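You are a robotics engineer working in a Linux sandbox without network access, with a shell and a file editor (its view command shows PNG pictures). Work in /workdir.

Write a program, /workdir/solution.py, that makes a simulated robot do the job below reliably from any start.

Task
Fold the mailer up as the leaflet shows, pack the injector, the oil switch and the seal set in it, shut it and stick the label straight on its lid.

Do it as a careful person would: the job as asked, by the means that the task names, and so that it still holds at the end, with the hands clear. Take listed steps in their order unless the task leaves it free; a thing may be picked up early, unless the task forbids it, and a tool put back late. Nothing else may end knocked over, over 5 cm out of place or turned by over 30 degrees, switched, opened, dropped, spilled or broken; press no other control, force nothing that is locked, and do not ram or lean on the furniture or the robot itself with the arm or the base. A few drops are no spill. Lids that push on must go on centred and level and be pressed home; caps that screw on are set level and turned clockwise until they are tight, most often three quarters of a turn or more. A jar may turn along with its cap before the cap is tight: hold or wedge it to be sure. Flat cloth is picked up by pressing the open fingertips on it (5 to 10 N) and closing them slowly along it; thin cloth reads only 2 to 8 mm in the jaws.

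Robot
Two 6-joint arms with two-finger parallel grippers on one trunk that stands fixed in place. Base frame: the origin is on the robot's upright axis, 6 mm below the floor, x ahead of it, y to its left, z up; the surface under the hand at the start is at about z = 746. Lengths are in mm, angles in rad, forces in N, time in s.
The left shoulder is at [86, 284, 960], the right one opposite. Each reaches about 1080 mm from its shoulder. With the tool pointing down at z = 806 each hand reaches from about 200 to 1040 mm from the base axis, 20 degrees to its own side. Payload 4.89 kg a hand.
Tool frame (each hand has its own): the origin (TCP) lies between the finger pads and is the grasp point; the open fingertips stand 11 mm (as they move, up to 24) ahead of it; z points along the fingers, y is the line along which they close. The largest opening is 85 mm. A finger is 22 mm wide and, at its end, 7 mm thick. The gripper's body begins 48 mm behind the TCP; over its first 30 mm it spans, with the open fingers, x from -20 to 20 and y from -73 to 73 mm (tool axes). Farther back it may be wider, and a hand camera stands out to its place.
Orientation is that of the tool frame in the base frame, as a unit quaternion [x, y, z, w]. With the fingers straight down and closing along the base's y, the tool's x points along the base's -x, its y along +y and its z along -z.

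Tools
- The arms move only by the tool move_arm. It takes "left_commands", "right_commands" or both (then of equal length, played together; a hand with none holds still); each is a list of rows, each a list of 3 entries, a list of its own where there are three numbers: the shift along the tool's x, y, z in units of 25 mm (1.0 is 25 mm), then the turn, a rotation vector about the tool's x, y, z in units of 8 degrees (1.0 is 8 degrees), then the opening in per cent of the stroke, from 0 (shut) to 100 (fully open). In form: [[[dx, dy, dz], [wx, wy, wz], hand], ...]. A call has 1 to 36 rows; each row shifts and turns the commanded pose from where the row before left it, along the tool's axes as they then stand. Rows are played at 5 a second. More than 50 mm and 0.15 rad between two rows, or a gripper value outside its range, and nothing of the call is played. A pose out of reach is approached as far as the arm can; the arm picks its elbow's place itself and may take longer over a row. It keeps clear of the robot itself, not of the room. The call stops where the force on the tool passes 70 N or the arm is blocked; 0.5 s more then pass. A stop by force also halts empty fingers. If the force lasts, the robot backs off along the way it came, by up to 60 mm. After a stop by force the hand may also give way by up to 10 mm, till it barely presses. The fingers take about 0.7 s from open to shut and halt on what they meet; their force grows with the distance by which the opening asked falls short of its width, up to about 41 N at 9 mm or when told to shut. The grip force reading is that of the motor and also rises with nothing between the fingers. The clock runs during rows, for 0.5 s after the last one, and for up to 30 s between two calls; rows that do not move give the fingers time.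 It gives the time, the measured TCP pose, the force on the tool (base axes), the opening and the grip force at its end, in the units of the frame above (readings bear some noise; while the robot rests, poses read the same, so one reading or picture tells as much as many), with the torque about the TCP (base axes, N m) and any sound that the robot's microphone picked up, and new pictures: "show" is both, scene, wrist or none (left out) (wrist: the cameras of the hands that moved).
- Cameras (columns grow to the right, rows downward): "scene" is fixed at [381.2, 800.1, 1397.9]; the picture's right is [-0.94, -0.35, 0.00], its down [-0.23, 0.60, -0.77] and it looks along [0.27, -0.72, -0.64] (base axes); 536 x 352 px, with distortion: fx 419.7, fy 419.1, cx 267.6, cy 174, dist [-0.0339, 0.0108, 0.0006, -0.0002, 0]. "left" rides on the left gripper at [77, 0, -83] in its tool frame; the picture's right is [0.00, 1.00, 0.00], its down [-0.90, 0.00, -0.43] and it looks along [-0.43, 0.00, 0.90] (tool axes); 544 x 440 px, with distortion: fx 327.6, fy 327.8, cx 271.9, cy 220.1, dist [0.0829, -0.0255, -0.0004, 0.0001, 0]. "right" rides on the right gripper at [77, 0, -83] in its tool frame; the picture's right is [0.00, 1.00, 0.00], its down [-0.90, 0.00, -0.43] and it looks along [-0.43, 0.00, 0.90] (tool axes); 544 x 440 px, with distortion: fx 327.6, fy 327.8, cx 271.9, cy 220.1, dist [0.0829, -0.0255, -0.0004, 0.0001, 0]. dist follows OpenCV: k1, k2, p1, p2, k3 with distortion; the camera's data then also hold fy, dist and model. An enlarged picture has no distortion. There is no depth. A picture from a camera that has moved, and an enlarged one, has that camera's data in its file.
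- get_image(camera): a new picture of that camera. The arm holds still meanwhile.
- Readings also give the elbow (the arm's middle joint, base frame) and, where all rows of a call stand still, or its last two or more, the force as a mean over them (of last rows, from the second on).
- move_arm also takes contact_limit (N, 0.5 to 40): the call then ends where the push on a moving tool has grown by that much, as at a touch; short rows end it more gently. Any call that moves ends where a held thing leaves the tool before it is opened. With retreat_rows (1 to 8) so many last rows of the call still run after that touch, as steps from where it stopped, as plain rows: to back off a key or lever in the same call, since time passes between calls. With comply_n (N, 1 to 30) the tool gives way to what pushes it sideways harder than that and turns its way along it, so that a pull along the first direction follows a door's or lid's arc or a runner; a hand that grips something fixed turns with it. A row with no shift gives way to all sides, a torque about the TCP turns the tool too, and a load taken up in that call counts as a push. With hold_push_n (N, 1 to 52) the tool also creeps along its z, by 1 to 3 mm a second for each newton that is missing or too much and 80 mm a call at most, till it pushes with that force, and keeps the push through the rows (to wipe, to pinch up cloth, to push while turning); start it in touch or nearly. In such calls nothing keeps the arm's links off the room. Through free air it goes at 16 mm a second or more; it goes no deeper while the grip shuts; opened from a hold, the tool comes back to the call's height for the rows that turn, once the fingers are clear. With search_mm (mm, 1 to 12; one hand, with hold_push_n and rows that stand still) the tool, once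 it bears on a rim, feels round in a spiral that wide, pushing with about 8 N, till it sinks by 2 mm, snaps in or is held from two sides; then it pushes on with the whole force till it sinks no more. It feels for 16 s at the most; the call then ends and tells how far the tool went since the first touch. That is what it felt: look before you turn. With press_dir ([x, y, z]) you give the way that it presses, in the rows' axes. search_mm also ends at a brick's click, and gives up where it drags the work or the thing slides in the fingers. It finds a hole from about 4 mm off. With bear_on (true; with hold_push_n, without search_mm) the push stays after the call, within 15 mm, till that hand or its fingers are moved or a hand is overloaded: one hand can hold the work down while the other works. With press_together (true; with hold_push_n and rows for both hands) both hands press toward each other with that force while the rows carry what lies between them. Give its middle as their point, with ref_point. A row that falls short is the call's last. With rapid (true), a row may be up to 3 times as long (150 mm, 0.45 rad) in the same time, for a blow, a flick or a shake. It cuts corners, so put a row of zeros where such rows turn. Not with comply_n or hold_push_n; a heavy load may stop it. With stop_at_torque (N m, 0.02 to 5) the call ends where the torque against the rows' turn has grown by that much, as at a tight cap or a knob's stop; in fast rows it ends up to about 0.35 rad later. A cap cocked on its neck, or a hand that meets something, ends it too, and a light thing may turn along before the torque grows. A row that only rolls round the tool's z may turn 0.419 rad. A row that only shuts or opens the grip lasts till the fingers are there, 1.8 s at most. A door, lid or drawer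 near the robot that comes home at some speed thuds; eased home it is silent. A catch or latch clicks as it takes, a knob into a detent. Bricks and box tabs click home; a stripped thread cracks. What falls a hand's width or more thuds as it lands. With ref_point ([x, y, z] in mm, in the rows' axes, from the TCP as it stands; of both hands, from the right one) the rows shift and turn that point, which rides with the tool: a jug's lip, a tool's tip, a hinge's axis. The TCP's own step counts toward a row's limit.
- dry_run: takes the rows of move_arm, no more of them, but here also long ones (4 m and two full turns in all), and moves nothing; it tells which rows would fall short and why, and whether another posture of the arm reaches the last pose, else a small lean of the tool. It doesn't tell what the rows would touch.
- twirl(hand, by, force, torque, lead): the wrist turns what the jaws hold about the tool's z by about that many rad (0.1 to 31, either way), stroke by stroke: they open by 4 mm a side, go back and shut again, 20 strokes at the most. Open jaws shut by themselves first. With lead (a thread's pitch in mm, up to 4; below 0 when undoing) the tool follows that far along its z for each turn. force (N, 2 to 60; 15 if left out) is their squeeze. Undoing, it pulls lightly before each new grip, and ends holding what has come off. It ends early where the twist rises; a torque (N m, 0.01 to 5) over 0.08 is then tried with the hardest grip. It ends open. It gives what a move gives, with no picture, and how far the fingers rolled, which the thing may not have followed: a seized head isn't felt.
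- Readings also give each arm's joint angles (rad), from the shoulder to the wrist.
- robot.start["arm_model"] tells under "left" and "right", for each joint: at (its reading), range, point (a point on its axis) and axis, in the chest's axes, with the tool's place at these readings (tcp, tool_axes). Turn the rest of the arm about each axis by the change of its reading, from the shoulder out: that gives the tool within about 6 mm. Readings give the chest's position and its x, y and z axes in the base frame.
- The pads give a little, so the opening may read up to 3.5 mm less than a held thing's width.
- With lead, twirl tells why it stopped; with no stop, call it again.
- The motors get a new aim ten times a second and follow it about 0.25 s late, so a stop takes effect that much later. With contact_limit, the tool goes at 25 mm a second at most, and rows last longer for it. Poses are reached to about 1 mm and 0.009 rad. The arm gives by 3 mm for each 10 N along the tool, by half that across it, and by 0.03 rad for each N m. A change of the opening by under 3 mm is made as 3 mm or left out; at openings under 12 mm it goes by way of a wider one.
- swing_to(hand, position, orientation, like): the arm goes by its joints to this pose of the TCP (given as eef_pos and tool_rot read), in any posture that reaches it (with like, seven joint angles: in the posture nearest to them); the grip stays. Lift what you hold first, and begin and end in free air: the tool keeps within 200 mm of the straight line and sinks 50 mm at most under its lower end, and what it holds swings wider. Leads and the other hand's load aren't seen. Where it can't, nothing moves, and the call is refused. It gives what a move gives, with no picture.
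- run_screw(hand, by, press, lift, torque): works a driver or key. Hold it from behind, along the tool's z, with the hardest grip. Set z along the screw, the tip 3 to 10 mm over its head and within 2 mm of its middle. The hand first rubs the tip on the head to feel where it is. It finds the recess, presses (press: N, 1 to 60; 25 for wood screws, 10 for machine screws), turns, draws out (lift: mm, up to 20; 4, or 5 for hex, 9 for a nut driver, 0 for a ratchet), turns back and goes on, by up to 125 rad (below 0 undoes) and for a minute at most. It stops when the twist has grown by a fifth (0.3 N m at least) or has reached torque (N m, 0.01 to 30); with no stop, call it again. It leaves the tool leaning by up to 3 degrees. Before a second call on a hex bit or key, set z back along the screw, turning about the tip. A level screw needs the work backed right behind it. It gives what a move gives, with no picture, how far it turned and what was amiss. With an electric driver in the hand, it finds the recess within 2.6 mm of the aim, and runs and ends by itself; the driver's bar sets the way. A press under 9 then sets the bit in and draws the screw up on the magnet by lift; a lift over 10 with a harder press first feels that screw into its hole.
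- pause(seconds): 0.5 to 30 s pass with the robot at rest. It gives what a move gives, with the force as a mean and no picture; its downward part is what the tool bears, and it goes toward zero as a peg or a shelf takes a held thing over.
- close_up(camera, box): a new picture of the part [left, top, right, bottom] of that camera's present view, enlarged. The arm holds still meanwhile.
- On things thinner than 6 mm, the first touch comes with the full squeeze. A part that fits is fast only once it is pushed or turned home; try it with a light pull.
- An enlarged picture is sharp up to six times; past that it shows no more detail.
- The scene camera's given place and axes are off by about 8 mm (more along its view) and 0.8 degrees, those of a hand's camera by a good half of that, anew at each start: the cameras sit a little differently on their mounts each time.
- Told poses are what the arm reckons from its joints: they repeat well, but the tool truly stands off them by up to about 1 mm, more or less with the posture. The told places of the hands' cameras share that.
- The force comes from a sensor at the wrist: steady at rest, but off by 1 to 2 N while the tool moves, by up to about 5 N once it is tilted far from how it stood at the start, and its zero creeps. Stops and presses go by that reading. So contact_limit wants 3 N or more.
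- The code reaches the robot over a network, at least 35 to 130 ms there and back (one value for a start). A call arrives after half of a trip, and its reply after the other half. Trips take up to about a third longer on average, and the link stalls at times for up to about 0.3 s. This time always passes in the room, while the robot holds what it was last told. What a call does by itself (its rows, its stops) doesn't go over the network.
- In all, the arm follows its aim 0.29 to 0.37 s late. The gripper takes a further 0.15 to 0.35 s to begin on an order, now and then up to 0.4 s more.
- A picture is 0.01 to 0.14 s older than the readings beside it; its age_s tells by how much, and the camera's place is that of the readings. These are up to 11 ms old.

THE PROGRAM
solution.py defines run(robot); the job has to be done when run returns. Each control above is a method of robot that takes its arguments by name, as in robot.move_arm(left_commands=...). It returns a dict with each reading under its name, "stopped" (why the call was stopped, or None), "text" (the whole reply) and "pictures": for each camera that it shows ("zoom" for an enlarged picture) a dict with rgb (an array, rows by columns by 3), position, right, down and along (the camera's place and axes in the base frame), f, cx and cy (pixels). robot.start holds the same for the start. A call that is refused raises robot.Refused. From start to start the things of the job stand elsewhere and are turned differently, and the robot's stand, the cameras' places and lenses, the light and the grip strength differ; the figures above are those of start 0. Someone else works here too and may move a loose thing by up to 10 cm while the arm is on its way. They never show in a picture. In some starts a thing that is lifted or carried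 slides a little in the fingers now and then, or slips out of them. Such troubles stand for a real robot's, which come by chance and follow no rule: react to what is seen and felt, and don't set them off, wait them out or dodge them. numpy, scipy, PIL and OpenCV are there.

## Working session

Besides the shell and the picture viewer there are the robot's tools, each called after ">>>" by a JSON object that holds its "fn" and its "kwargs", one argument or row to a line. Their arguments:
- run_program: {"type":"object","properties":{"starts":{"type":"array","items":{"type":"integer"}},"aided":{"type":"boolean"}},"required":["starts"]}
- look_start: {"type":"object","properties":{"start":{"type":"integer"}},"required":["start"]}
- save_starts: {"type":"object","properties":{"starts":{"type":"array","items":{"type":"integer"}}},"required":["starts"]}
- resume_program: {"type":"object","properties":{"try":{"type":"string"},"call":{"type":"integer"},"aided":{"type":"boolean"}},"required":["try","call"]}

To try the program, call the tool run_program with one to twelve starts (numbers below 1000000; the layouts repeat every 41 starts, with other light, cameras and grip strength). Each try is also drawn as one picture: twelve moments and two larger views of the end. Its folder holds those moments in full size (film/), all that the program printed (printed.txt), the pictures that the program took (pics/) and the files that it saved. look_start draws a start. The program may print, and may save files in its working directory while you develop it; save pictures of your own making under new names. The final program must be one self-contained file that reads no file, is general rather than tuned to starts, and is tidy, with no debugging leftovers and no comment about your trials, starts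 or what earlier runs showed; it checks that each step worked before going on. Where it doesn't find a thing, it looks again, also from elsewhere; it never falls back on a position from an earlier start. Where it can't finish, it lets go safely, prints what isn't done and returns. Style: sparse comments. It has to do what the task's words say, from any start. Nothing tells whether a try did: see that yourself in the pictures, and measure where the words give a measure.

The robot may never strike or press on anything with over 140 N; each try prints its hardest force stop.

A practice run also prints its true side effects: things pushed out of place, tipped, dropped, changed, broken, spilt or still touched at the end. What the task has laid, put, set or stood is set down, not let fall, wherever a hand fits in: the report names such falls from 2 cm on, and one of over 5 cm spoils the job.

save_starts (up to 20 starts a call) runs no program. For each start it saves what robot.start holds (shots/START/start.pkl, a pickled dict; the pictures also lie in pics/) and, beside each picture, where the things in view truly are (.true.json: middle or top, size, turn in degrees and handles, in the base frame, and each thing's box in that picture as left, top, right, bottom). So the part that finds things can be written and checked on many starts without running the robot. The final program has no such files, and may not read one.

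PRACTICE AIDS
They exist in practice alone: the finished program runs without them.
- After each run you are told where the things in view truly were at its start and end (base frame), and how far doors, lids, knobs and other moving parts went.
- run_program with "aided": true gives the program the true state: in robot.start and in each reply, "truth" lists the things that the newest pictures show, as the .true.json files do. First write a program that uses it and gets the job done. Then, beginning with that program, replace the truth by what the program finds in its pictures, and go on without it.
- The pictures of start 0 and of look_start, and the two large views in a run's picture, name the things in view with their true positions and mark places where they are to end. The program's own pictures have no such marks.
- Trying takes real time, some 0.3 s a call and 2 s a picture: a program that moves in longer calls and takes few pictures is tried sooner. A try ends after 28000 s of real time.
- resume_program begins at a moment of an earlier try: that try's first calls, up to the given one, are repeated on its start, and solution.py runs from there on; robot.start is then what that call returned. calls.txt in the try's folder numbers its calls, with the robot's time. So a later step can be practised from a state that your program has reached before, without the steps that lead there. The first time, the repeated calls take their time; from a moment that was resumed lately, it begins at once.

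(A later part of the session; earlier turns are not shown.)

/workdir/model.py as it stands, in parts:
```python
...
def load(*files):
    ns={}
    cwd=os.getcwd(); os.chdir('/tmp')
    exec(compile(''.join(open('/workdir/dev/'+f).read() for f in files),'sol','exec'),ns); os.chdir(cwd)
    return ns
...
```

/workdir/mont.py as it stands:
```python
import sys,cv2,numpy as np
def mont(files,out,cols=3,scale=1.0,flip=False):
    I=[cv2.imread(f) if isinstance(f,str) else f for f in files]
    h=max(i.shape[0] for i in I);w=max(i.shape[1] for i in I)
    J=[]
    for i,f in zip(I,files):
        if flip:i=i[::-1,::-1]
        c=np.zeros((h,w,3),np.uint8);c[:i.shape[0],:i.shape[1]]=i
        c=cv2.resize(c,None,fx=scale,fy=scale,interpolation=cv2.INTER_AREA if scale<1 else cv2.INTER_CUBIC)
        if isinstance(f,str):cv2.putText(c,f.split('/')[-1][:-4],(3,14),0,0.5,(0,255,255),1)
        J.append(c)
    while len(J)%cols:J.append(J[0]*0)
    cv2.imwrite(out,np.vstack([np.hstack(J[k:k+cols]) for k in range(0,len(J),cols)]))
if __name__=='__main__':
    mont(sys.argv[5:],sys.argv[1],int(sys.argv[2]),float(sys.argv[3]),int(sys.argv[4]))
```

>>> {"fn": "run_program", "kwargs": {
  "starts": [0,1,5,6,7,8,11,13,16,18],
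  "aided": true
}}

```text
start 0: the program ran to its end; ended at 13 s after 12 calls; force stops 0; side effects: none; picture: runs/020_start0/film.png
truly, at the start (base frame, mm): mailer middle [641.0, 50.0, 747.0], turned -84.0 degrees; injector middle [866.0, 302.0, 757.0], turned -101.0 degrees; mailer inside top [645.0, 50.0, 749.0], turned -84.0 degrees; oil switch middle [706.0, 466.0, 762.0], turned 77.0 degrees; seal set middle [565.0, 402.0, 757.0], turned -169.0 degrees; label middle [681.0, -267.0, 821.0], turned -83.0 degrees; mailer right inner wall middle [662.0, -151.0, 747.0], turned to 0.0 degrees (shut 90.0, open 0.0); mailer right wall top middle [659.0, -117.0, 747.0], turned to 0.0 degrees (shut 90.0, open 0.0); label feeder middle [717.0, -262.0, 783.0], turned -83.0 degrees; mailer right outer wall middle [655.0, -84.0, 747.0], turned to 0.0 degrees (shut 90.0, open 0.0); mailer right front ear middle [564.0, -87.0, 747.0], turned to -0.0 degrees (shut 90.0, open 0.0); mailer right back ear middle [745.0, -68.0, 747.0], turned to 0.0 degrees (shut 90.0, open 0.0); mailer front wall middle [550.0, 40.0, 747.0], turned to 0.0 degrees (shut 90.0, open 0.0); mailer right lid wing middle [836.0, -45.0, 747.0], turned to 0.0 degrees (shut 90.0, open 0.0); mailer back wall middle [733.0, 59.0, 747.0], turned to -0.0 degrees (shut 90.0, open 0.0); mailer left inner wall middle [620.0, 250.0, 747.0], turned to 0.0 degrees (shut 90.0, open 0.0)
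truly, at the end (base frame, mm): mailer middle [641.0, 50.0, 747.0], turned -84.0 degrees; injector middle [866.0, 302.0, 757.0], turned -101.0 degrees; mailer inside top [645.0, 50.0, 749.0], turned -84.0 degrees; oil switch middle [706.0, 466.0, 762.0], turned 77.0 degrees; seal set middle [565.0, 402.0, 757.0], turned -169.0 degrees; label middle [681.0, -267.0, 821.0], turned -83.0 degrees; mailer left inner wall middle [620.0, 250.0, 747.0], turned to 0.0 degrees (shut 90.0, open 0.0); mailer left wall top middle [623.0, 216.0, 747.0], turned to 0.0 degrees (shut 90.0, open 0.0); mailer right inner wall middle [662.0, -151.0, 747.0], turned to 0.0 degrees (shut 90.0, open 0.0); mailer right wall top middle [659.0, -117.0, 747.0], turned to 0.0 degrees (shut 90.0, open 0.0); mailer right front ear middle [564.0, -87.0, 747.0], turned to -0.0 degrees (shut 90.0, open 0.0); mailer left outer wall middle [627.0, 183.0, 747.0], turned to 0.0 degrees (shut 90.0, open 0.0); mailer right outer wall middle [655.0, -84.0, 747.0], turned to 0.0 degrees (shut 90.0, open 0.0); label feeder middle [717.0, -262.0, 783.0], turned -83.0 degrees; mailer left front ear middle [537.0, 167.0, 747.0], turned to -0.0 degrees (shut 90.0, open 0.0); mailer left back ear middle [718.0, 186.0, 747.0], turned to 0.0 degrees (shut 90.0, open 0.0)
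truly, parts that move: mailer right inner wall turns from 90 (shut) to 0 (open) degrees: 0 at the start, 0 to 0 on the way, 0 at the end; mailer right wall top turns from 90 (shut) to 0 (open) degrees: 0 at the start, 0 to 0 on the way, 0 at the end; mailer right outer wall turns from 90 (shut) to 0 (open) degrees: 0 at the start, 0 to 0 on the way, 0 at the end; mailer right front ear turns from 90 (shut) to 0 (open) degrees: -0 at the start, -0 to -0 on the way, -0 at the end; mailer right back ear turns from 90 (shut) to 0 (open) degrees: 0 at the start, 0 to 0 on the way, 0 at the end; mailer front wall turns from 90 (shut) to 0 (open) degrees: 0 at the start, 0 to 0 on the way, 0 at the end; mailer right lid wing turns from 90 (shut) to 0 (open) degrees: 0 at the start, 0 to 0 on the way, 0 at the end; mailer back wall turns from 90 (shut) to 0 (open) degrees: -0 at the start, -0 to -0 on the way, -0 at the end

start 1: the program ran to its end; ended at 12 s after 12 calls; force stops 0; side effects: none; picture: runs/020_start1/film.png
truly, at the start (base frame, mm): mailer middle [692.0, -164.0, 746.0], turned -131.0 degrees; injector middle [944.0, 180.0, 755.0], turned -68.0 degrees; mailer inside top [695.0, -167.0, 747.0], turned -131.0 degrees; oil switch middle [758.0, 341.0, 760.0], turned 47.0 degrees; seal set middle [708.0, 181.0, 755.0], turned -27.0 degrees; label middle [693.0, -453.0, 819.0], turned -123.0 degrees; mailer right back ear middle [678.0, -320.0, 746.0], turned to 0.0 degrees (shut 90.0, open 0.0); mailer right outer wall middle [604.0, -266.0, 746.0], turned to 0.0 degrees (shut 90.0, open 0.0); mailer right wall top middle [582.0, -292.0, 746.0], turned to 0.0 degrees (shut 90.0, open 0.0); mailer right inner wall middle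 [561.0, -317.0, 746.0], turned to 0.0 degrees (shut 90.0, open 0.0); label feeder middle [724.0, -473.0, 782.0], turned -123.0 degrees; mailer right lid wing middle [756.0, -371.0, 746.0], turned to 0.0 degrees (shut 90.0, open 0.0); mailer back wall middle [762.0, -224.0, 746.0], turned to -0.0 degrees (shut 90.0, open 0.0); mailer right front ear middle [540.0, -202.0, 746.0], turned to -0.0 degrees (shut 90.0, open 0.0); mailer lid middle [830.0, -283.0, 746.0], turned to -0.0 degrees (shut 90.0, open 0.0); mailer front wall middle [622.0, -105.0, 746.0], turned to 0.0 degrees (shut 90.0, open 0.0)
truly, at the end (base frame, mm): mailer middle [692.0, -164.0, 746.0], turned -131.0 degrees; injector middle [944.0, 180.0, 755.0], turned -68.0 degrees; mailer inside top [695.0, -167.0, 747.0], turned -131.0 degrees; oil switch middle [758.0, 341.0, 760.0], turned 47.0 degrees; seal set middle [708.0, 181.0, 755.0], turned -27.0 degrees; label middle [693.0, -453.0, 819.0], turned -123.0 degrees; label feeder middle [724.0, -473.0, 782.0], turned -123.0 degrees; mailer left front ear middle [706.0, -9.0, 746.0], turned to -0.0 degrees (shut 90.0, open 0.0); mailer right back ear middle [678.0, -320.0, 746.0], turned to 0.0 degrees (shut 90.0, open 0.0); mailer front wall middle [622.0, -105.0, 746.0], turned to 0.0 degrees (shut 90.0, open 0.0); mailer right inner wall middle [561.0, -317.0, 746.0], turned to 0.0 degrees (shut 90.0, open 0.0); mailer right lid wing middle [756.0, -371.0, 746.0], turned to 0.0 degrees (shut 90.0, open 0.0); mailer right wall top middle [582.0, -292.0, 746.0], turned to 0.0 degrees (shut 90.0, open 0.0); mailer right outer wall middle [604.0, -266.0, 746.0], turned to 0.0 degrees (shut 90.0, open 0.0); mailer left outer wall middle [779.0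, -63.0, 746.0], turned to 0.0 degrees (shut 90.0, open 0.0); mailer left wall top middle [801.0, -37.0, 746.0], turned to 0.0 degrees (shut 90.0, open 0.0)
truly, parts that move: mailer right back ear turns from 90 (shut) to 0 (open) degrees: 0 at the start, 0 to 0 on the way, 0 at the end; mailer right outer wall turns from 90 (shut) to 0 (open) degrees: 0 at the start, 0 to 0 on the way, 0 at the end; mailer right wall top turns from 90 (shut) to 0 (open) degrees: 0 at the start, 0 to 0 on the way, 0 at the end; mailer right inner wall turns from 90 (shut) to 0 (open) degrees: 0 at the start, 0 to 0 on the way, 0 at the end; mailer right lid wing turns from 90 (shut) to 0 (open) degrees: 0 at the start, 0 to 0 on the way, 0 at the end; mailer back wall turns from 90 (shut) to 0 (open) degrees: -0 at the start, -0 to -0 on the way, -0 at the end; mailer right front ear turns from 90 (shut) to 0 (open) degrees: -0 at the start, -0 to -0 on the way, -0 at the end; mailer lid turns from 90 (shut) to 0 (open) degrees: -0 at the start, -0 to -0 on the way, -0 at the end

start 5: the program ran to its end; ended at 12 s after 12 calls; force stops 0; side effects: none; picture: runs/020_start5/film.png
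truly, at the start (base frame, mm): mailer middle [795.0, -22.0, 749.0], turned 174.0 degrees; injector middle [588.0, 161.0, 759.0], turned -29.0 degrees; mailer inside top [794.0, -26.0, 751.0], turned 174.0 degrees; oil switch middle [780.0, 264.0, 764.0], turned 146.0 degrees; seal set middle [630.0, 272.0, 759.0], turned -148.0 degrees; label middle [664.0, -491.0, 823.0], turned -59.0 degrees; mailer right lid wing middle [662.0, -193.0, 749.0], turned to 0.0 degrees (shut 90.0, open 0.0); mailer right back ear middle [659.0, -99.0, 749.0], turned to 0.0 degrees (shut 90.0, open 0.0); mailer right front ear middle [677.0, 81.0, 749.0], turned to -0.0 degrees (shut 90.0, open 0.0); mailer right wall top middle [628.0, -5.0, 749.0], turned to 0.0 degrees (shut 90.0, open 0.0); mailer right inner wall middle [595.0, -1.0, 749.0], turned to 0.0 degrees (shut 90.0, open 0.0); mailer lid middle [776.0, -203.0, 749.0], turned to -0.0 degrees (shut 90.0, open 0.0); mailer right outer wall middle [662.0, -8.0, 749.0], turned to 0.0 degrees (shut 90.0, open 0.0); mailer back wall middle [785.0, -114.0, 749.0], turned to -0.0 degrees (shut 90.0, open 0.0); mailer tuck flap middle [767.0, -290.0, 749.0], turned to -0.0 degrees (shut 90.0, open 0.0); mailer front wall middle [804.0, 69.0, 749.0], turned to 0.0 degrees (shut 90.0, open 0.0)
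truly, at the end (base frame, mm): mailer middle [795.0, -22.0, 749.0], turned 174.0 degrees; injector middle [588.0, 161.0, 759.0], turned -29.0 degrees; mailer inside top [794.0, -26.0, 751.0], turned 174.0 degrees; oil switch middle [780.0, 264.0, 764.0], turned 146.0 degrees; seal set middle [630.0, 272.0, 759.0], turned -148.0 degrees; label middle [664.0, -491.0, 823.0], turned -59.0 degrees; mailer right front ear middle [677.0, 81.0, 749.0], turned to -0.0 degrees (shut 90.0, open 0.0); mailer tuck flap middle [767.0, -290.0, 749.0], turned to -0.0 degrees (shut 90.0, open 0.0); mailer right lid wing middle [662.0, -193.0, 749.0], turned to 0.0 degrees (shut 90.0, open 0.0); mailer lid middle [776.0, -203.0, 749.0], turned to -0.0 degrees (shut 90.0, open 0.0); mailer front wall middle [804.0, 69.0, 749.0], turned to 0.0 degrees (shut 90.0, open 0.0); mailer right outer wall middle [662.0, -8.0, 749.0], turned to 0.0 degrees (shut 90.0, open 0.0); label feeder middle [696.0, -472.0, 785.0], turned -59.0 degrees; mailer right wall top middle [628.0, -5.0, 749.0], turned to 0.0 degrees (shut 90.0, open 0.0); mailer right inner wall middle [595.0, -1.0, 749.0], turned to 0.0 degrees (shut 90.0, open 0.0); mailer right back ear middle [659.0, -99.0, 749.0], turned to 0.0 degrees (shut 90.0, open 0.0)
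truly, parts that move: mailer right lid wing turns from 90 (shut) to 0 (open) degrees: 0 at the start, 0 to 0 on the way, 0 at the end; mailer right back ear turns from 90 (shut) to 0 (open) degrees: 0 at the start, 0 to 0 on the way, 0 at the end; mailer right front ear turns from 90 (shut) to 0 (open) degrees: -0 at the start, -0 to -0 on the way, -0 at the end; mailer right wall top turns from 90 (shut) to 0 (open) degrees: 0 at the start, 0 to 0 on the way, 0 at the end; mailer right inner wall turns from 90 (shut) to 0 (open) degrees: 0 at the start, 0 to 0 on the way, 0 at the end; mailer lid turns from 90 (shut) to 0 (open) degrees: -0 at the start, -0 to -0 on the way, -0 at the end; mailer right outer wall turns from 90 (shut) to 0 (open) degrees: 0 at the start, 0 to 0 on the way, 0 at the end; mailer back wall turns from 90 (shut) to 0 (open) degrees: -0 at the start, -0 to -0 on the way, -0 at the end

start 6: the program ran to its end; ended at 12 s after 12 calls; force stops 0; side effects: none; picture: runs/020_start6/film.png
truly, at the start (base frame, mm): mailer middle [741.0, -132.0, 737.0], turned 31.0 degrees; injector middle [992.0, 178.0, 746.0], turned -123.0 degrees; mailer inside top [739.0, -129.0, 738.0], turned 31.0 degrees; oil switch middle [597.0, 342.0, 751.0], turned -74.0 degrees; seal set middle [808.0, 332.0, 746.0], turned 127.0 degrees; label middle [916.0, -393.0, 810.0], turned -67.0 degrees; mailer left wall top middle [597.0, -219.0, 737.0], turned to 0.0 degrees (shut 90.0, open 0.0); mailer left inner wall middle [569.0, -237.0, 737.0], turned to 0.0 degrees (shut 90.0, open 0.0); mailer left outer wall middle [626.0, -202.0, 737.0], turned to -0.0 degrees (shut 90.0, open 0.0); mailer left front ear middle [679.0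, -276.0, 737.0], turned to -0.0 degrees (shut 90.0, open 0.0); mailer left back ear middle [585.0, -121.0, 737.0], turned to 0.0 degrees (shut 90.0, open 0.0); mailer tuck flap middle [601.0, 98.0, 737.0], turned to -0.0 degrees (shut 90.0, open 0.0); mailer front wall middle [788.0, -211.0, 737.0], turned to 0.0 degrees (shut 90.0, open 0.0); mailer left lid wing middle [548.0, -35.0, 737.0], turned to 0.0 degrees (shut 90.0, open 0.0); mailer back wall middle [693.0, -54.0, 737.0], turned to -0.0 degrees (shut 90.0, open 0.0); mailer lid middle [646.0, 24.0, 737.0], turned to -0.0 degrees (shut 90.0, open 0.0)
truly, at the end (base frame, mm): mailer middle [741.0, -132.0, 737.0], turned 31.0 degrees; injector middle [992.0, 178.0, 746.0], turned -123.0 degrees; mailer inside top [739.0, -129.0, 738.0], turned 31.0 degrees; oil switch middle [597.0, 342.0, 751.0], turned -74.0 degrees; label middle [916.0, -393.0, 810.0], turned -67.0 degrees; mailer tuck flap middle [601.0, 98.0, 737.0], turned to -0.0 degrees (shut 90.0, open 0.0); mailer left front ear middle [679.0, -276.0, 737.0], turned to -0.0 degrees (shut 90.0, open 0.0); mailer left wall top middle [597.0, -219.0, 737.0], turned to 0.0 degrees (shut 90.0, open 0.0); mailer left inner wall middle [569.0, -237.0, 737.0], turned to 0.0 degrees (shut 90.0, open 0.0); mailer left outer wall middle [626.0, -202.0, 737.0], turned to -0.0 degrees (shut 90.0, open 0.0); mailer lid middle [646.0, 24.0, 737.0], turned to -0.0 degrees (shut 90.0, open 0.0); mailer right lid wing middle [744.0, 84.0, 737.0], turned to 0.0 degrees (shut 90.0, open 0.0); mailer left lid wing middle [548.0, -35.0, 737.0], turned to 0.0 degrees (shut 90.0, open 0.0); mailer left back ear middle [585.0, -121.0, 737.0], turned to 0.0 degrees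 (shut 90.0, open 0.0); mailer back wall middle [693.0, -54.0, 737.0], turned to -0.0 degrees (shut 90.0, open 0.0); mailer front wall middle [788.0, -211.0, 737.0], turned to 0.0 degrees (shut 90.0, open 0.0)
truly, parts that move: mailer left wall top turns from 90 (shut) to 0 (open) degrees: 0 at the start, 0 to 0 on the way, 0 at the end; mailer left inner wall turns from 90 (shut) to 0 (open) degrees: 0 at the start, 0 to 0 on the way, 0 at the end; mailer left outer wall turns from 90 (shut) to 0 (open) degrees: -0 at the start, -0 to -0 on the way, -0 at the end; mailer left front ear turns from 90 (shut) to 0 (open) degrees: -0 at the start, -0 to -0 on the way, -0 at the end; mailer left back ear turns from 90 (shut) to 0 (open) degrees: 0 at the start, 0 to 0 on the way, 0 at the end; mailer tuck flap turns from 90 (shut) to 0 (open) degrees: -0 at the start, -0 to -0 on the way, -0 at the end; mailer front wall turns from 90 (shut) to 0 (open) degrees: 0 at the start, 0 to 0 on the way, 0 at the end; mailer left lid wing turns from 90 (shut) to 0 (open) degrees: 0 at the start, 0 to 0 on the way, 0 at the end

start 7: the program ran to its end; ended at 14 s after 12 calls; force stops 0; side effects: none; picture: runs/020_start7/film.png
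truly, at the start (base frame, mm): mailer middle [789.0, 49.0, 749.0], turned 86.0 degrees; injector middle [711.0, 389.0, 759.0], turned 178.0 degrees; mailer inside top [785.0, 50.0, 751.0], turned 86.0 degrees; oil switch middle [586.0, 382.0, 764.0], turned 171.0 degrees; seal set middle [740.0, 491.0, 759.0], turned -129.0 degrees; label middle [806.0, -295.0, 823.0], turned -72.0 degrees; mailer left back ear middle [690.0, -72.0, 749.0], turned to 0.0 degrees (shut 90.0, open 0.0); mailer left lid wing middle [598.0, -53.0, 749.0], turned to 0.0 degrees (shut 90.0, open 0.0); mailer left outer wall middle [780.0, -84.0, 749.0], turned to 0.0 degrees (shut 90.0, open 0.0); mailer left wall top middle [778.0, -118.0, 749.0], turned to 0.0 degrees (shut 90.0, open 0.0); mailer lid middle [606.0, 61.0, 749.0], turned to -0.0 degrees (shut 90.0, open 0.0); mailer back wall middle [697.0, 55.0, 749.0], turned to -0.0 degrees (shut 90.0, open 0.0); mailer left inner wall middle [776.0, -151.0, 749.0], turned to 0.0 degrees (shut 90.0, open 0.0); mailer tuck flap middle [520.0, 67.0, 749.0], turned to -0.0 degrees (shut 90.0, open 0.0); mailer left front ear middle [871.0, -83.0, 749.0], turned to -0.0 degrees (shut 90.0, open 0.0); mailer right lid wing middle [613.0, 176.0, 749.0], turned to 0.0 degrees (shut 90.0, open 0.0)
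truly, at the end (base frame, mm): mailer middle [789.0, 49.0, 749.0], turned 86.0 degrees; injector middle [711.0, 389.0, 759.0], turned 178.0 degrees; mailer inside top [785.0, 50.0, 751.0], turned 86.0 degrees; oil switch middle [586.0, 382.0, 764.0], turned 171.0 degrees; seal set middle [740.0, 491.0, 759.0], turned -129.0 degrees; label middle [806.0, -295.0, 823.0], turned -72.0 degrees; mailer right lid wing middle [613.0, 176.0, 749.0], turned to 0.0 degrees (shut 90.0, open 0.0); mailer left back ear middle [690.0, -72.0, 749.0], turned to 0.0 degrees (shut 90.0, open 0.0); mailer right back ear middle [706.0, 182.0, 749.0], turned to 0.0 degrees (shut 90.0, open 0.0); mailer left lid wing middle [598.0, -53.0, 749.0], turned to 0.0 degrees (shut 90.0, open 0.0); mailer left inner wall middle [776.0, -151.0, 749.0], turned to 0.0 degrees (shut 90.0, open 0.0); mailer left wall top middle [778.0, -118.0, 749.0], turned to 0.0 degrees (shut 90.0, open 0.0); mailer left outer wall middle [780.0, -84.0, 749.0], turned to 0.0 degrees (shut 90.0, open 0.0); mailer right inner wall middle [801.0, 250.0, 749.0], turned to 0.0 degrees (shut 90.0, open 0.0); mailer right wall top middle [799.0, 217.0, 749.0], turned to 0.0 degrees (shut 90.0, open 0.0); mailer right outer wall middle [797.0, 183.0, 749.0], turned to 0.0 degrees (shut 90.0, open 0.0)
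truly, parts that move: mailer left back ear turns from 90 (shut) to 0 (open) degrees: 0 at the start, 0 to 0 on the way, 0 at the end; mailer left lid wing turns from 90 (shut) to 0 (open) degrees: 0 at the start, 0 to 0 on the way, 0 at the end; mailer left outer wall turns from 90 (shut) to 0 (open) degrees: 0 at the start, 0 to 0 on the way, 0 at the end; mailer left wall top turns from 90 (shut) to 0 (open) degrees: 0 at the start, 0 to 0 on the way, 0 at the end; mailer lid turns from 90 (shut) to 0 (open) degrees: -0 at the start, -0 to -0 on the way, -0 at the end; mailer back wall turns from 90 (shut) to 0 (open) degrees: -0 at the start, -0 to -0 on the way, -0 at the end; mailer left inner wall turns from 90 (shut) to 0 (open) degrees: 0 at the start, 0 to 0 on the way, 0 at the end; mailer tuck flap turns from 90 (shut) to 0 (open) degrees: -0 at the start, -0 to -0 on the way, -0 at the end

start 8: the program ran to its end; ended at 12 s after 12 calls; force stops 0; side effects: none; picture: runs/020_start8/film.png
truly, at the start (base frame, mm): mailer middle [593.0, -180.0, 739.0], turned -74.0 degrees; injector middle [882.0, 191.0, 749.0], turned -109.0 degrees; mailer inside top [596.0, -178.0, 741.0], turned -74.0 degrees; oil switch middle [778.0, 124.0, 754.0], turned 135.0 degrees; seal set middle [602.0, 176.0, 749.0], turned 76.0 degrees; label middle [800.0, -409.0, 813.0], turned -131.0 degrees; mailer right outer wall middle [630.0, -308.0, 739.0], turned to 0.0 degrees (shut 90.0, open 0.0); mailer right back ear middle [715.0, -276.0, 739.0], turned to 0.0 degrees (shut 90.0, open 0.0); mailer right wall top middle [640.0, -341.0, 739.0], turned to 0.0 degrees (shut 90.0, open 0.0); mailer right inner wall middle [649.0, -373.0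, 739.0], turned to 0.0 degrees (shut 90.0, open 0.0); mailer back wall middle [681.0, -154.0, 739.0], turned to -0.0 degrees (shut 90.0, open 0.0); mailer right front ear middle [541.0, -327.0, 739.0], turned to -0.0 degrees (shut 90.0, open 0.0); mailer right lid wing middle [801.0, -238.0, 739.0], turned to 0.0 degrees (shut 90.0, open 0.0); label feeder middle [828.0, -433.0, 775.0], turned -131.0 degrees; mailer front wall middle [504.0, -205.0, 739.0], turned to 0.0 degrees (shut 90.0, open 0.0); mailer lid middle [768.0, -128.0, 739.0], turned to -0.0 degrees (shut 90.0, open 0.0)
truly, at the end (base frame, mm): mailer middle [593.0, -180.0, 739.0], turned -74.0 degrees; injector middle [882.0, 191.0, 749.0], turned -109.0 degrees; mailer inside top [596.0, -178.0, 741.0], turned -74.0 degrees; oil switch middle [778.0, 124.0, 754.0], turned 135.0 degrees; seal set middle [602.0, 176.0, 749.0], turned 76.0 degrees; label middle [800.0, -409.0, 813.0], turned -131.0 degrees; mailer left inner wall middle [536.0, 13.0, 739.0], turned to 0.0 degrees (shut 90.0, open 0.0); mailer right front ear middle [541.0, -327.0, 739.0], turned to -0.0 degrees (shut 90.0, open 0.0); mailer left wall top middle [545.0, -18.0, 739.0], turned to 0.0 degrees (shut 90.0, open 0.0); mailer left outer wall middle [555.0, -51.0, 739.0], turned to 0.0 degrees (shut 90.0, open 0.0); mailer right wall top middle [640.0, -341.0, 739.0], turned to 0.0 degrees (shut 90.0, open 0.0); mailer right inner wall middle [649.0, -373.0, 739.0], turned to 0.0 degrees (shut 90.0, open 0.0); mailer right outer wall middle [630.0, -308.0, 739.0], turned to 0.0 degrees (shut 90.0, open 0.0); mailer left back ear middle [644.0, -32.0, 739.0], turned to 0.0 degrees (shut 90.0, open 0.0); mailer left front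 ear middle [470.0, -83.0, 739.0], turned to -0.0 degrees (shut 90.0, open 0.0); mailer front wall middle [504.0, -205.0, 739.0], turned to 0.0 degrees (shut 90.0, open 0.0)
truly, parts that move: mailer right outer wall turns from 90 (shut) to 0 (open) degrees: 0 at the start, 0 to 0 on the way, 0 at the end; mailer right back ear turns from 90 (shut) to 0 (open) degrees: 0 at the start, 0 to 0 on the way, 0 at the end; mailer right wall top turns from 90 (shut) to 0 (open) degrees: 0 at the start, 0 to 0 on the way, 0 at the end; mailer right inner wall turns from 90 (shut) to 0 (open) degrees: 0 at the start, 0 to 0 on the way, 0 at the end; mailer back wall turns from 90 (shut) to 0 (open) degrees: -0 at the start, -0 to -0 on the way, -0 at the end; mailer right front ear turns from 90 (shut) to 0 (open) degrees: -0 at the start, -0 to -0 on the way, -0 at the end; mailer right lid wing turns from 90 (shut) to 0 (open) degrees: 0 at the start, 0 to 0 on the way, 0 at the end; mailer front wall turns from 90 (shut) to 0 (open) degrees: 0 at the start, 0 to 0 on the way, 0 at the end

start 11: the program ran to its end; ended at 13 s after 12 calls; force stops 0; side effects: none; picture: runs/020_start11/film.png
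truly, at the start (base frame, mm): mailer middle [678.0, -28.0, 737.0], turned -159.0 degrees; injector middle [776.0, 283.0, 747.0], turned -3.0 degrees; mailer inside top [680.0, -32.0, 739.0], turned -159.0 degrees; oil switch middle [661.0, 188.0, 752.0], turned -123.0 degrees; seal set middle [637.0, 370.0, 747.0], turned -152.0 degrees; label middle [790.0, -370.0, 811.0], turned -120.0 degrees; mailer right lid wing middle [636.0, -240.0, 737.0], turned to 0.0 degrees (shut 90.0, open 0.0); mailer lid middle [743.0, -199.0, 737.0], turned to -0.0 degrees (shut 90.0, open 0.0); mailer right back ear middle [591.0, -158.0, 737.0], turned to 0.0 degrees (shut 90.0, open 0.0); mailer back wall middle [711.0, -114.0, 737.0], turned to -0.0 degrees (shut 90.0, open 0.0); mailer tuck flap middle [773.0, -280.0, 737.0], turned to -0.0 degrees (shut 90.0, open 0.0); mailer right outer wall middle [553.0, -76.0, 737.0], turned to 0.0 degrees (shut 90.0, open 0.0); mailer right wall top middle [521.0, -88.0, 737.0], turned to 0.0 degrees (shut 90.0, open 0.0); mailer left lid wing middle [850.0, -159.0, 737.0], turned to 0.0 degrees (shut 90.0, open 0.0); mailer right inner wall middle [490.0, -99.0, 737.0], turned to 0.0 degrees (shut 90.0, open 0.0); mailer left back ear middle [829.0, -68.0, 737.0], turned to 0.0 degrees (shut 90.0, open 0.0)
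truly, at the end (base frame, mm): mailer middle [678.0, -28.0, 737.0], turned -159.0 degrees; injector middle [776.0, 283.0, 747.0], turned -3.0 degrees; mailer inside top [680.0, -32.0, 739.0], turned -159.0 degrees; oil switch middle [661.0, 188.0, 752.0], turned -123.0 degrees; seal set middle [637.0, 370.0, 747.0], turned -152.0 degrees; label middle [790.0, -370.0, 811.0], turned -120.0 degrees; mailer right lid wing middle [636.0, -240.0, 737.0], turned to 0.0 degrees (shut 90.0, open 0.0); mailer front wall middle [646.0, 58.0, 737.0], turned to 0.0 degrees (shut 90.0, open 0.0); mailer right back ear middle [591.0, -158.0, 737.0], turned to 0.0 degrees (shut 90.0, open 0.0); mailer right front ear middle [527.0, 12.0, 737.0], turned to -0.0 degrees (shut 90.0, open 0.0); mailer lid middle [743.0, -199.0, 737.0], turned to -0.0 degrees (shut 90.0, open 0.0); mailer left front ear middle [765.0, 102.0, 737.0], turned to -0.0 degrees (shut 90.0, open 0.0); mailer tuck flap middle [773.0, -280.0, 737.0], turned to -0.0 degrees (shut 90.0, open 0.0); mailer back wall middle [711.0, -114.0, 737.0], turned to -0.0 degrees (shut 90.0, open 0.0); mailer right wall top middle [521.0, -88.0, 737.0], turned to 0.0 degrees (shut 90.0, open 0.0); mailer right outer wall middle [553.0, -76.0, 737.0], turned to 0.0 degrees (shut 90.0, open 0.0)
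truly, parts that move: mailer right lid wing turns from 90 (shut) to 0 (open) degrees: 0 at the start, 0 to 0 on the way, 0 at the end; mailer lid turns from 90 (shut) to 0 (open) degrees: -0 at the start, -0 to -0 on the way, -0 at the end; mailer right back ear turns from 90 (shut) to 0 (open) degrees: 0 at the start, 0 to 0 on the way, 0 at the end; mailer back wall turns from 90 (shut) to 0 (open) degrees: -0 at the start, -0 to -0 on the way, -0 at the end; mailer tuck flap turns from 90 (shut) to 0 (open) degrees: -0 at the start, -0 to -0 on the way, -0 at the end; mailer right outer wall turns from 90 (shut) to 0 (open) degrees: 0 at the start, 0 to 0 on the way, 0 at the end; mailer right wall top turns from 90 (shut) to 0 (open) degrees: 0 at the start, 0 to 0 on the way, 0 at the end; mailer left lid wing turns from 90 (shut) to 0 (open) degrees: 0 at the start, 0 to 0 on the way, 0 at the end

start 13: the program ran to its end; ended at 13 s after 12 calls; force stops 0; side effects: none; picture: runs/020_start13/film.png
truly, at the start (base frame, mm): mailer middle [750.0, -110.0, 737.0], turned -11.0 degrees; injector middle [703.0, 256.0, 746.0], turned 150.0 degrees; mailer inside top [751.0, -106.0, 738.0], turned -11.0 degrees; oil switch middle [569.0, 405.0, 751.0], turned 91.0 degrees; seal set middle [588.0, 265.0, 746.0], turned -3.0 degrees; label middle [600.0, -390.0, 810.0], turned -72.0 degrees; mailer left front ear middle [607.0, -173.0, 737.0], turned to -0.0 degrees (shut 90.0, open 0.0); mailer left inner wall middle [553.0, -70.0, 737.0], turned to 0.0 degrees (shut 90.0, open 0.0); mailer left wall top middle [585.0, -76.0, 737.0], turned to 0.0 degrees (shut 90.0, open 0.0); mailer left outer wall middle [619.0, -83.0, 737.0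], turned to 0.0 degrees (shut 90.0, open 0.0); label feeder middle [635.0, -379.0, 773.0], turned -72.0 degrees; mailer front wall middle [732.0, -200.0, 737.0], turned to 0.0 degrees (shut 90.0, open 0.0); mailer left back ear middle [643.0, 4.0, 737.0], turned to 0.0 degrees (shut 90.0, open 0.0); mailer left lid wing middle [674.0, 93.0, 737.0], turned to 0.0 degrees (shut 90.0, open 0.0); mailer tuck flap middle [804.0, 154.0, 737.0], turned to -0.0 degrees (shut 90.0, open 0.0); mailer back wall middle [768.0, -19.0, 737.0], turned to -0.0 degrees (shut 90.0, open 0.0)
truly, at the end (base frame, mm): mailer middle [750.0, -110.0, 737.0], turned -11.0 degrees; injector middle [703.0, 256.0, 746.0], turned 150.0 degrees; mailer inside top [751.0, -106.0, 738.0], turned -11.0 degrees; oil switch middle [569.0, 405.0, 751.0], turned 91.0 degrees; seal set middle [588.0, 265.0, 746.0], turned -3.0 degrees; label middle [600.0, -390.0, 810.0], turned -72.0 degrees; label feeder middle [635.0, -379.0, 773.0], turned -72.0 degrees; mailer left lid wing middle [674.0, 93.0, 737.0], turned to 0.0 degrees (shut 90.0, open 0.0); mailer front wall middle [732.0, -200.0, 737.0], turned to 0.0 degrees (shut 90.0, open 0.0); mailer left front ear middle [607.0, -173.0, 737.0], turned to -0.0 degrees (shut 90.0, open 0.0); mailer tuck flap middle [804.0, 154.0, 737.0], turned to -0.0 degrees (shut 90.0, open 0.0); mailer lid middle [786.0, 69.0, 737.0], turned to -0.0 degrees (shut 90.0, open 0.0); mailer left back ear middle [643.0, 4.0, 737.0], turned to 0.0 degrees (shut 90.0, open 0.0); mailer back wall middle [768.0, -19.0, 737.0], turned to -0.0 degrees (shut 90.0, open 0.0); mailer left outer wall middle [619.0, -83.0, 737.0], turned to 0.0 degrees (shut 90.0, open 0.0);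 mailer right front ear middle [857.0, -224.0, 737.0], turned to -0.0 degrees (shut 90.0, open 0.0)
truly, parts that move: mailer left front ear turns from 90 (shut) to 0 (open) degrees: -0 at the start, -0 to -0 on the way, -0 at the end; mailer left inner wall turns from 90 (shut) to 0 (open) degrees: 0 at the start, 0 to 0 on the way, 0 at the end; mailer left wall top turns from 90 (shut) to 0 (open) degrees: 0 at the start, 0 to 0 on the way, 0 at the end; mailer left outer wall turns from 90 (shut) to 0 (open) degrees: 0 at the start, 0 to 0 on the way, 0 at the end; mailer front wall turns from 90 (shut) to 0 (open) degrees: 0 at the start, 0 to 0 on the way, 0 at the end; mailer left back ear turns from 90 (shut) to 0 (open) degrees: 0 at the start, 0 to 0 on the way, 0 at the end; mailer left lid wing turns from 90 (shut) to 0 (open) degrees: 0 at the start, 0 to 0 on the way, 0 at the end; mailer tuck flap turns from 90 (shut) to 0 (open) degrees: -0 at the start, -0 to -0 on the way, -0 at the end

start 16: the program ran to its end; ended at 12 s after 12 calls; force stops 0; side effects: none; picture: runs/020_start16/film.png
truly, at the start (base frame, mm): mailer middle [742.0, 115.0, 750.0], turned 124.0 degrees; injector middle [841.0, 352.0, 760.0], turned 13.0 degrees; mailer inside top [739.0, 113.0, 752.0], turned 124.0 degrees; oil switch middle [677.0, 372.0, 765.0], turned 125.0 degrees; seal set middle [560.0, 373.0, 760.0], turned -92.0 degrees; label middle [541.0, -235.0, 824.0], turned -119.0 degrees; mailer left lid wing middle [653.0, -82.0, 750.0], turned to 0.0 degrees (shut 90.0, open 0.0); mailer left back ear middle [737.0, -41.0, 750.0], turned to 0.0 degrees (shut 90.0, open 0.0); mailer lid middle [590.0, 14.0, 750.0], turned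 to -0.0 degrees (shut 90.0, open 0.0); label feeder middle [574.0, -253.0, 786.0], turned -119.0 degrees; mailer tuck flap middle [518.0, -34.0, 750.0], turned to -0.0 degrees (shut 90.0, open 0.0); mailer back wall middle [665.0, 64.0, 750.0], turned to -0.0 degrees (shut 90.0, open 0.0); mailer right inner wall middle [631.0, 282.0, 750.0], turned to 0.0 degrees (shut 90.0, open 0.0); mailer right wall top middle [649.0, 255.0, 750.0], turned to 0.0 degrees (shut 90.0, open 0.0); mailer left outer wall middle [816.0, 3.0, 750.0], turned to 0.0 degrees (shut 90.0, open 0.0); mailer left wall top middle [835.0, -25.0, 750.0], turned to 0.0 degrees (shut 90.0, open 0.0)
truly, at the end (base frame, mm): mailer middle [742.0, 115.0, 750.0], turned 124.0 degrees; injector middle [841.0, 352.0, 760.0], turned 13.0 degrees; mailer inside top [739.0, 113.0, 752.0], turned 124.0 degrees; oil switch middle [677.0, 372.0, 765.0], turned 125.0 degrees; seal set middle [560.0, 373.0, 760.0], turned -92.0 degrees; label middle [541.0, -235.0, 824.0], turned -119.0 degrees; mailer right inner wall middle [631.0, 282.0, 750.0], turned to 0.0 degrees (shut 90.0, open 0.0); mailer right wall top middle [649.0, 255.0, 750.0], turned to 0.0 degrees (shut 90.0, open 0.0); mailer left lid wing middle [653.0, -82.0, 750.0], turned to 0.0 degrees (shut 90.0, open 0.0); label feeder middle [574.0, -253.0, 786.0], turned -119.0 degrees; mailer right outer wall middle [668.0, 226.0, 750.0], turned to 0.0 degrees (shut 90.0, open 0.0); mailer right back ear middle [596.0, 171.0, 750.0], turned to 0.0 degrees (shut 90.0, open 0.0); mailer tuck flap middle [518.0, -34.0, 750.0], turned to -0.0 degrees (shut 90.0, open 0.0); mailer lid middle [590.0, 14.0, 750.0], turned to -0.0 degrees (shut 90.0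, open 0.0); mailer right front ear middle [747.0, 271.0, 750.0], turned to -0.0 degrees (shut 90.0, open 0.0); mailer left back ear middle [737.0, -41.0, 750.0], turned to 0.0 degrees (shut 90.0, open 0.0)
truly, parts that move: mailer left lid wing turns from 90 (shut) to 0 (open) degrees: 0 at the start, 0 to 0 on the way, 0 at the end; mailer left back ear turns from 90 (shut) to 0 (open) degrees: 0 at the start, 0 to 0 on the way, 0 at the end; mailer lid turns from 90 (shut) to 0 (open) degrees: -0 at the start, -0 to -0 on the way, -0 at the end; mailer tuck flap turns from 90 (shut) to 0 (open) degrees: -0 at the start, -0 to -0 on the way, -0 at the end; mailer back wall turns from 90 (shut) to 0 (open) degrees: -0 at the start, -0 to -0 on the way, -0 at the end; mailer right inner wall turns from 90 (shut) to 0 (open) degrees: 0 at the start, 0 to 0 on the way, 0 at the end; mailer right wall top turns from 90 (shut) to 0 (open) degrees: 0 at the start, 0 to 0 on the way, 0 at the end; mailer left outer wall turns from 90 (shut) to 0 (open) degrees: 0 at the start, 0 to 0 on the way, 0 at the end

start 18: the program ran to its end; ended at 12 s after 12 calls; force stops 0; side effects: none; picture: runs/020_start18/film.png
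truly, at the start (base frame, mm): mailer middle [848.0, -88.0, 747.0], turned 93.0 degrees; injector middle [763.0, 232.0, 757.0], turned -153.0 degrees; mailer inside top [844.0, -88.0, 749.0], turned 93.0 degrees; oil switch middle [640.0, 178.0, 762.0], turned -64.0 degrees; seal set middle [710.0, 345.0, 757.0], turned 47.0 degrees; label middle [932.0, -395.0, 821.0], turned -81.0 degrees; mailer left lid wing middle [671.0, -213.0, 747.0], turned to 0.0 degrees (shut 90.0, open 0.0); mailer tuck flap middle [579.0, -104.0, 747.0], turned to -0.0 degrees (shut 90.0, open 0.0); mailer left back ear middle [765.0, -220.0, 747.0], turned to 0.0 degrees (shut 90.0, open 0.0); mailer lid middle [666.0, -99.0, 747.0], turned to -0.0 degrees (shut 90.0, open 0.0); mailer back wall middle [756.0, -93.0, 747.0], turned to -0.0 degrees (shut 90.0, open 0.0); mailer left wall top middle [858.0, -255.0, 747.0], turned to 0.0 degrees (shut 90.0, open 0.0); mailer left inner wall middle [860.0, -289.0, 747.0], turned to 0.0 degrees (shut 90.0, open 0.0); mailer left outer wall middle [856.0, -222.0, 747.0], turned to 0.0 degrees (shut 90.0, open 0.0); mailer right lid wing middle [658.0, 15.0, 747.0], turned to 0.0 degrees (shut 90.0, open 0.0); mailer right back ear middle [750.0, 34.0, 747.0], turned to 0.0 degrees (shut 90.0, open 0.0)
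truly, at the end (base frame, mm): mailer middle [848.0, -88.0, 747.0], turned 93.0 degrees; injector middle [763.0, 232.0, 757.0], turned -153.0 degrees; mailer inside top [844.0, -88.0, 749.0], turned 93.0 degrees; oil switch middle [640.0, 178.0, 762.0], turned -64.0 degrees; seal set middle [710.0, 345.0, 757.0], turned 47.0 degrees; label middle [932.0, -395.0, 821.0], turned -81.0 degrees; mailer right back ear middle [750.0, 34.0, 747.0], turned to 0.0 degrees (shut 90.0, open 0.0); mailer left lid wing middle [671.0, -213.0, 747.0], turned to 0.0 degrees (shut 90.0, open 0.0); mailer left back ear middle [765.0, -220.0, 747.0], turned to 0.0 degrees (shut 90.0, open 0.0); mailer right lid wing middle [658.0, 15.0, 747.0], turned to 0.0 degrees (shut 90.0, open 0.0); mailer right inner wall middle [836.0, 113.0, 747.0], turned to 0.0 degrees (shut 90.0, open 0.0); mailer right wall top middle [838.0, 80.0, 747.0], turned to 0.0 degrees (shut 90.0, open 0.0); mailer right outer wall middle [840.0, 46.0, 747.0], turned to 0.0 degrees (shut 90.0, open 0.0); mailer left inner wall middle [860.0, -289.0, 747.0], turned to 0.0 degrees (shut 90.0, open 0.0); mailer left wall top middle [858.0, -255.0, 747.0], turned to 0.0 degrees (shut 90.0, open 0.0); mailer left outer wall middle [856.0, -222.0, 747.0], turned to 0.0 degrees (shut 90.0, open 0.0)
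truly, parts that move: mailer left lid wing turns from 90 (shut) to 0 (open) degrees: 0 at the start, 0 to 0 on the way, 0 at the end; mailer tuck flap turns from 90 (shut) to 0 (open) degrees: -0 at the start, -0 to -0 on the way, -0 at the end; mailer left back ear turns from 90 (shut) to 0 (open) degrees: 0 at the start, 0 to 0 on the way, 0 at the end; mailer lid turns from 90 (shut) to 0 (open) degrees: -0 at the start, -0 to -0 on the way, -0 at the end; mailer back wall turns from 90 (shut) to 0 (open) degrees: -0 at the start, -0 to -0 on the way, -0 at the end; mailer left wall top turns from 90 (shut) to 0 (open) degrees: 0 at the start, 0 to 0 on the way, 0 at the end; mailer left inner wall turns from 90 (shut) to 0 (open) degrees: 0 at the start, 0 to 0 on the way, 0 at the end; mailer left outer wall turns from 90 (shut) to 0 (open) degrees: 0 at the start, 0 to 0 on the way, 0 at the end
```

```bash
cd /workdir; ls runs | tail -10 | tr '\n' ' '; python3 - <<'E'
import pickle,glob,cv2
from mont import mont
o=[]
for d in sorted(glob.glob('runs/*/views.pkl'))[3:5]:
    o+=[cv2.resize(c['rgb'][::-1,::-1,::-1],None,fx=.5,fy=.5,interpolation=3) for h,c,t in pickle.load(open(d,'rb'))]
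mont(o,'/tmp/a.png',4)
E
```

```text
020_start0 020_start1 020_start11 020_start13 020_start16 020_start18 020_start5 020_start6 020_start7 020_start8 
```

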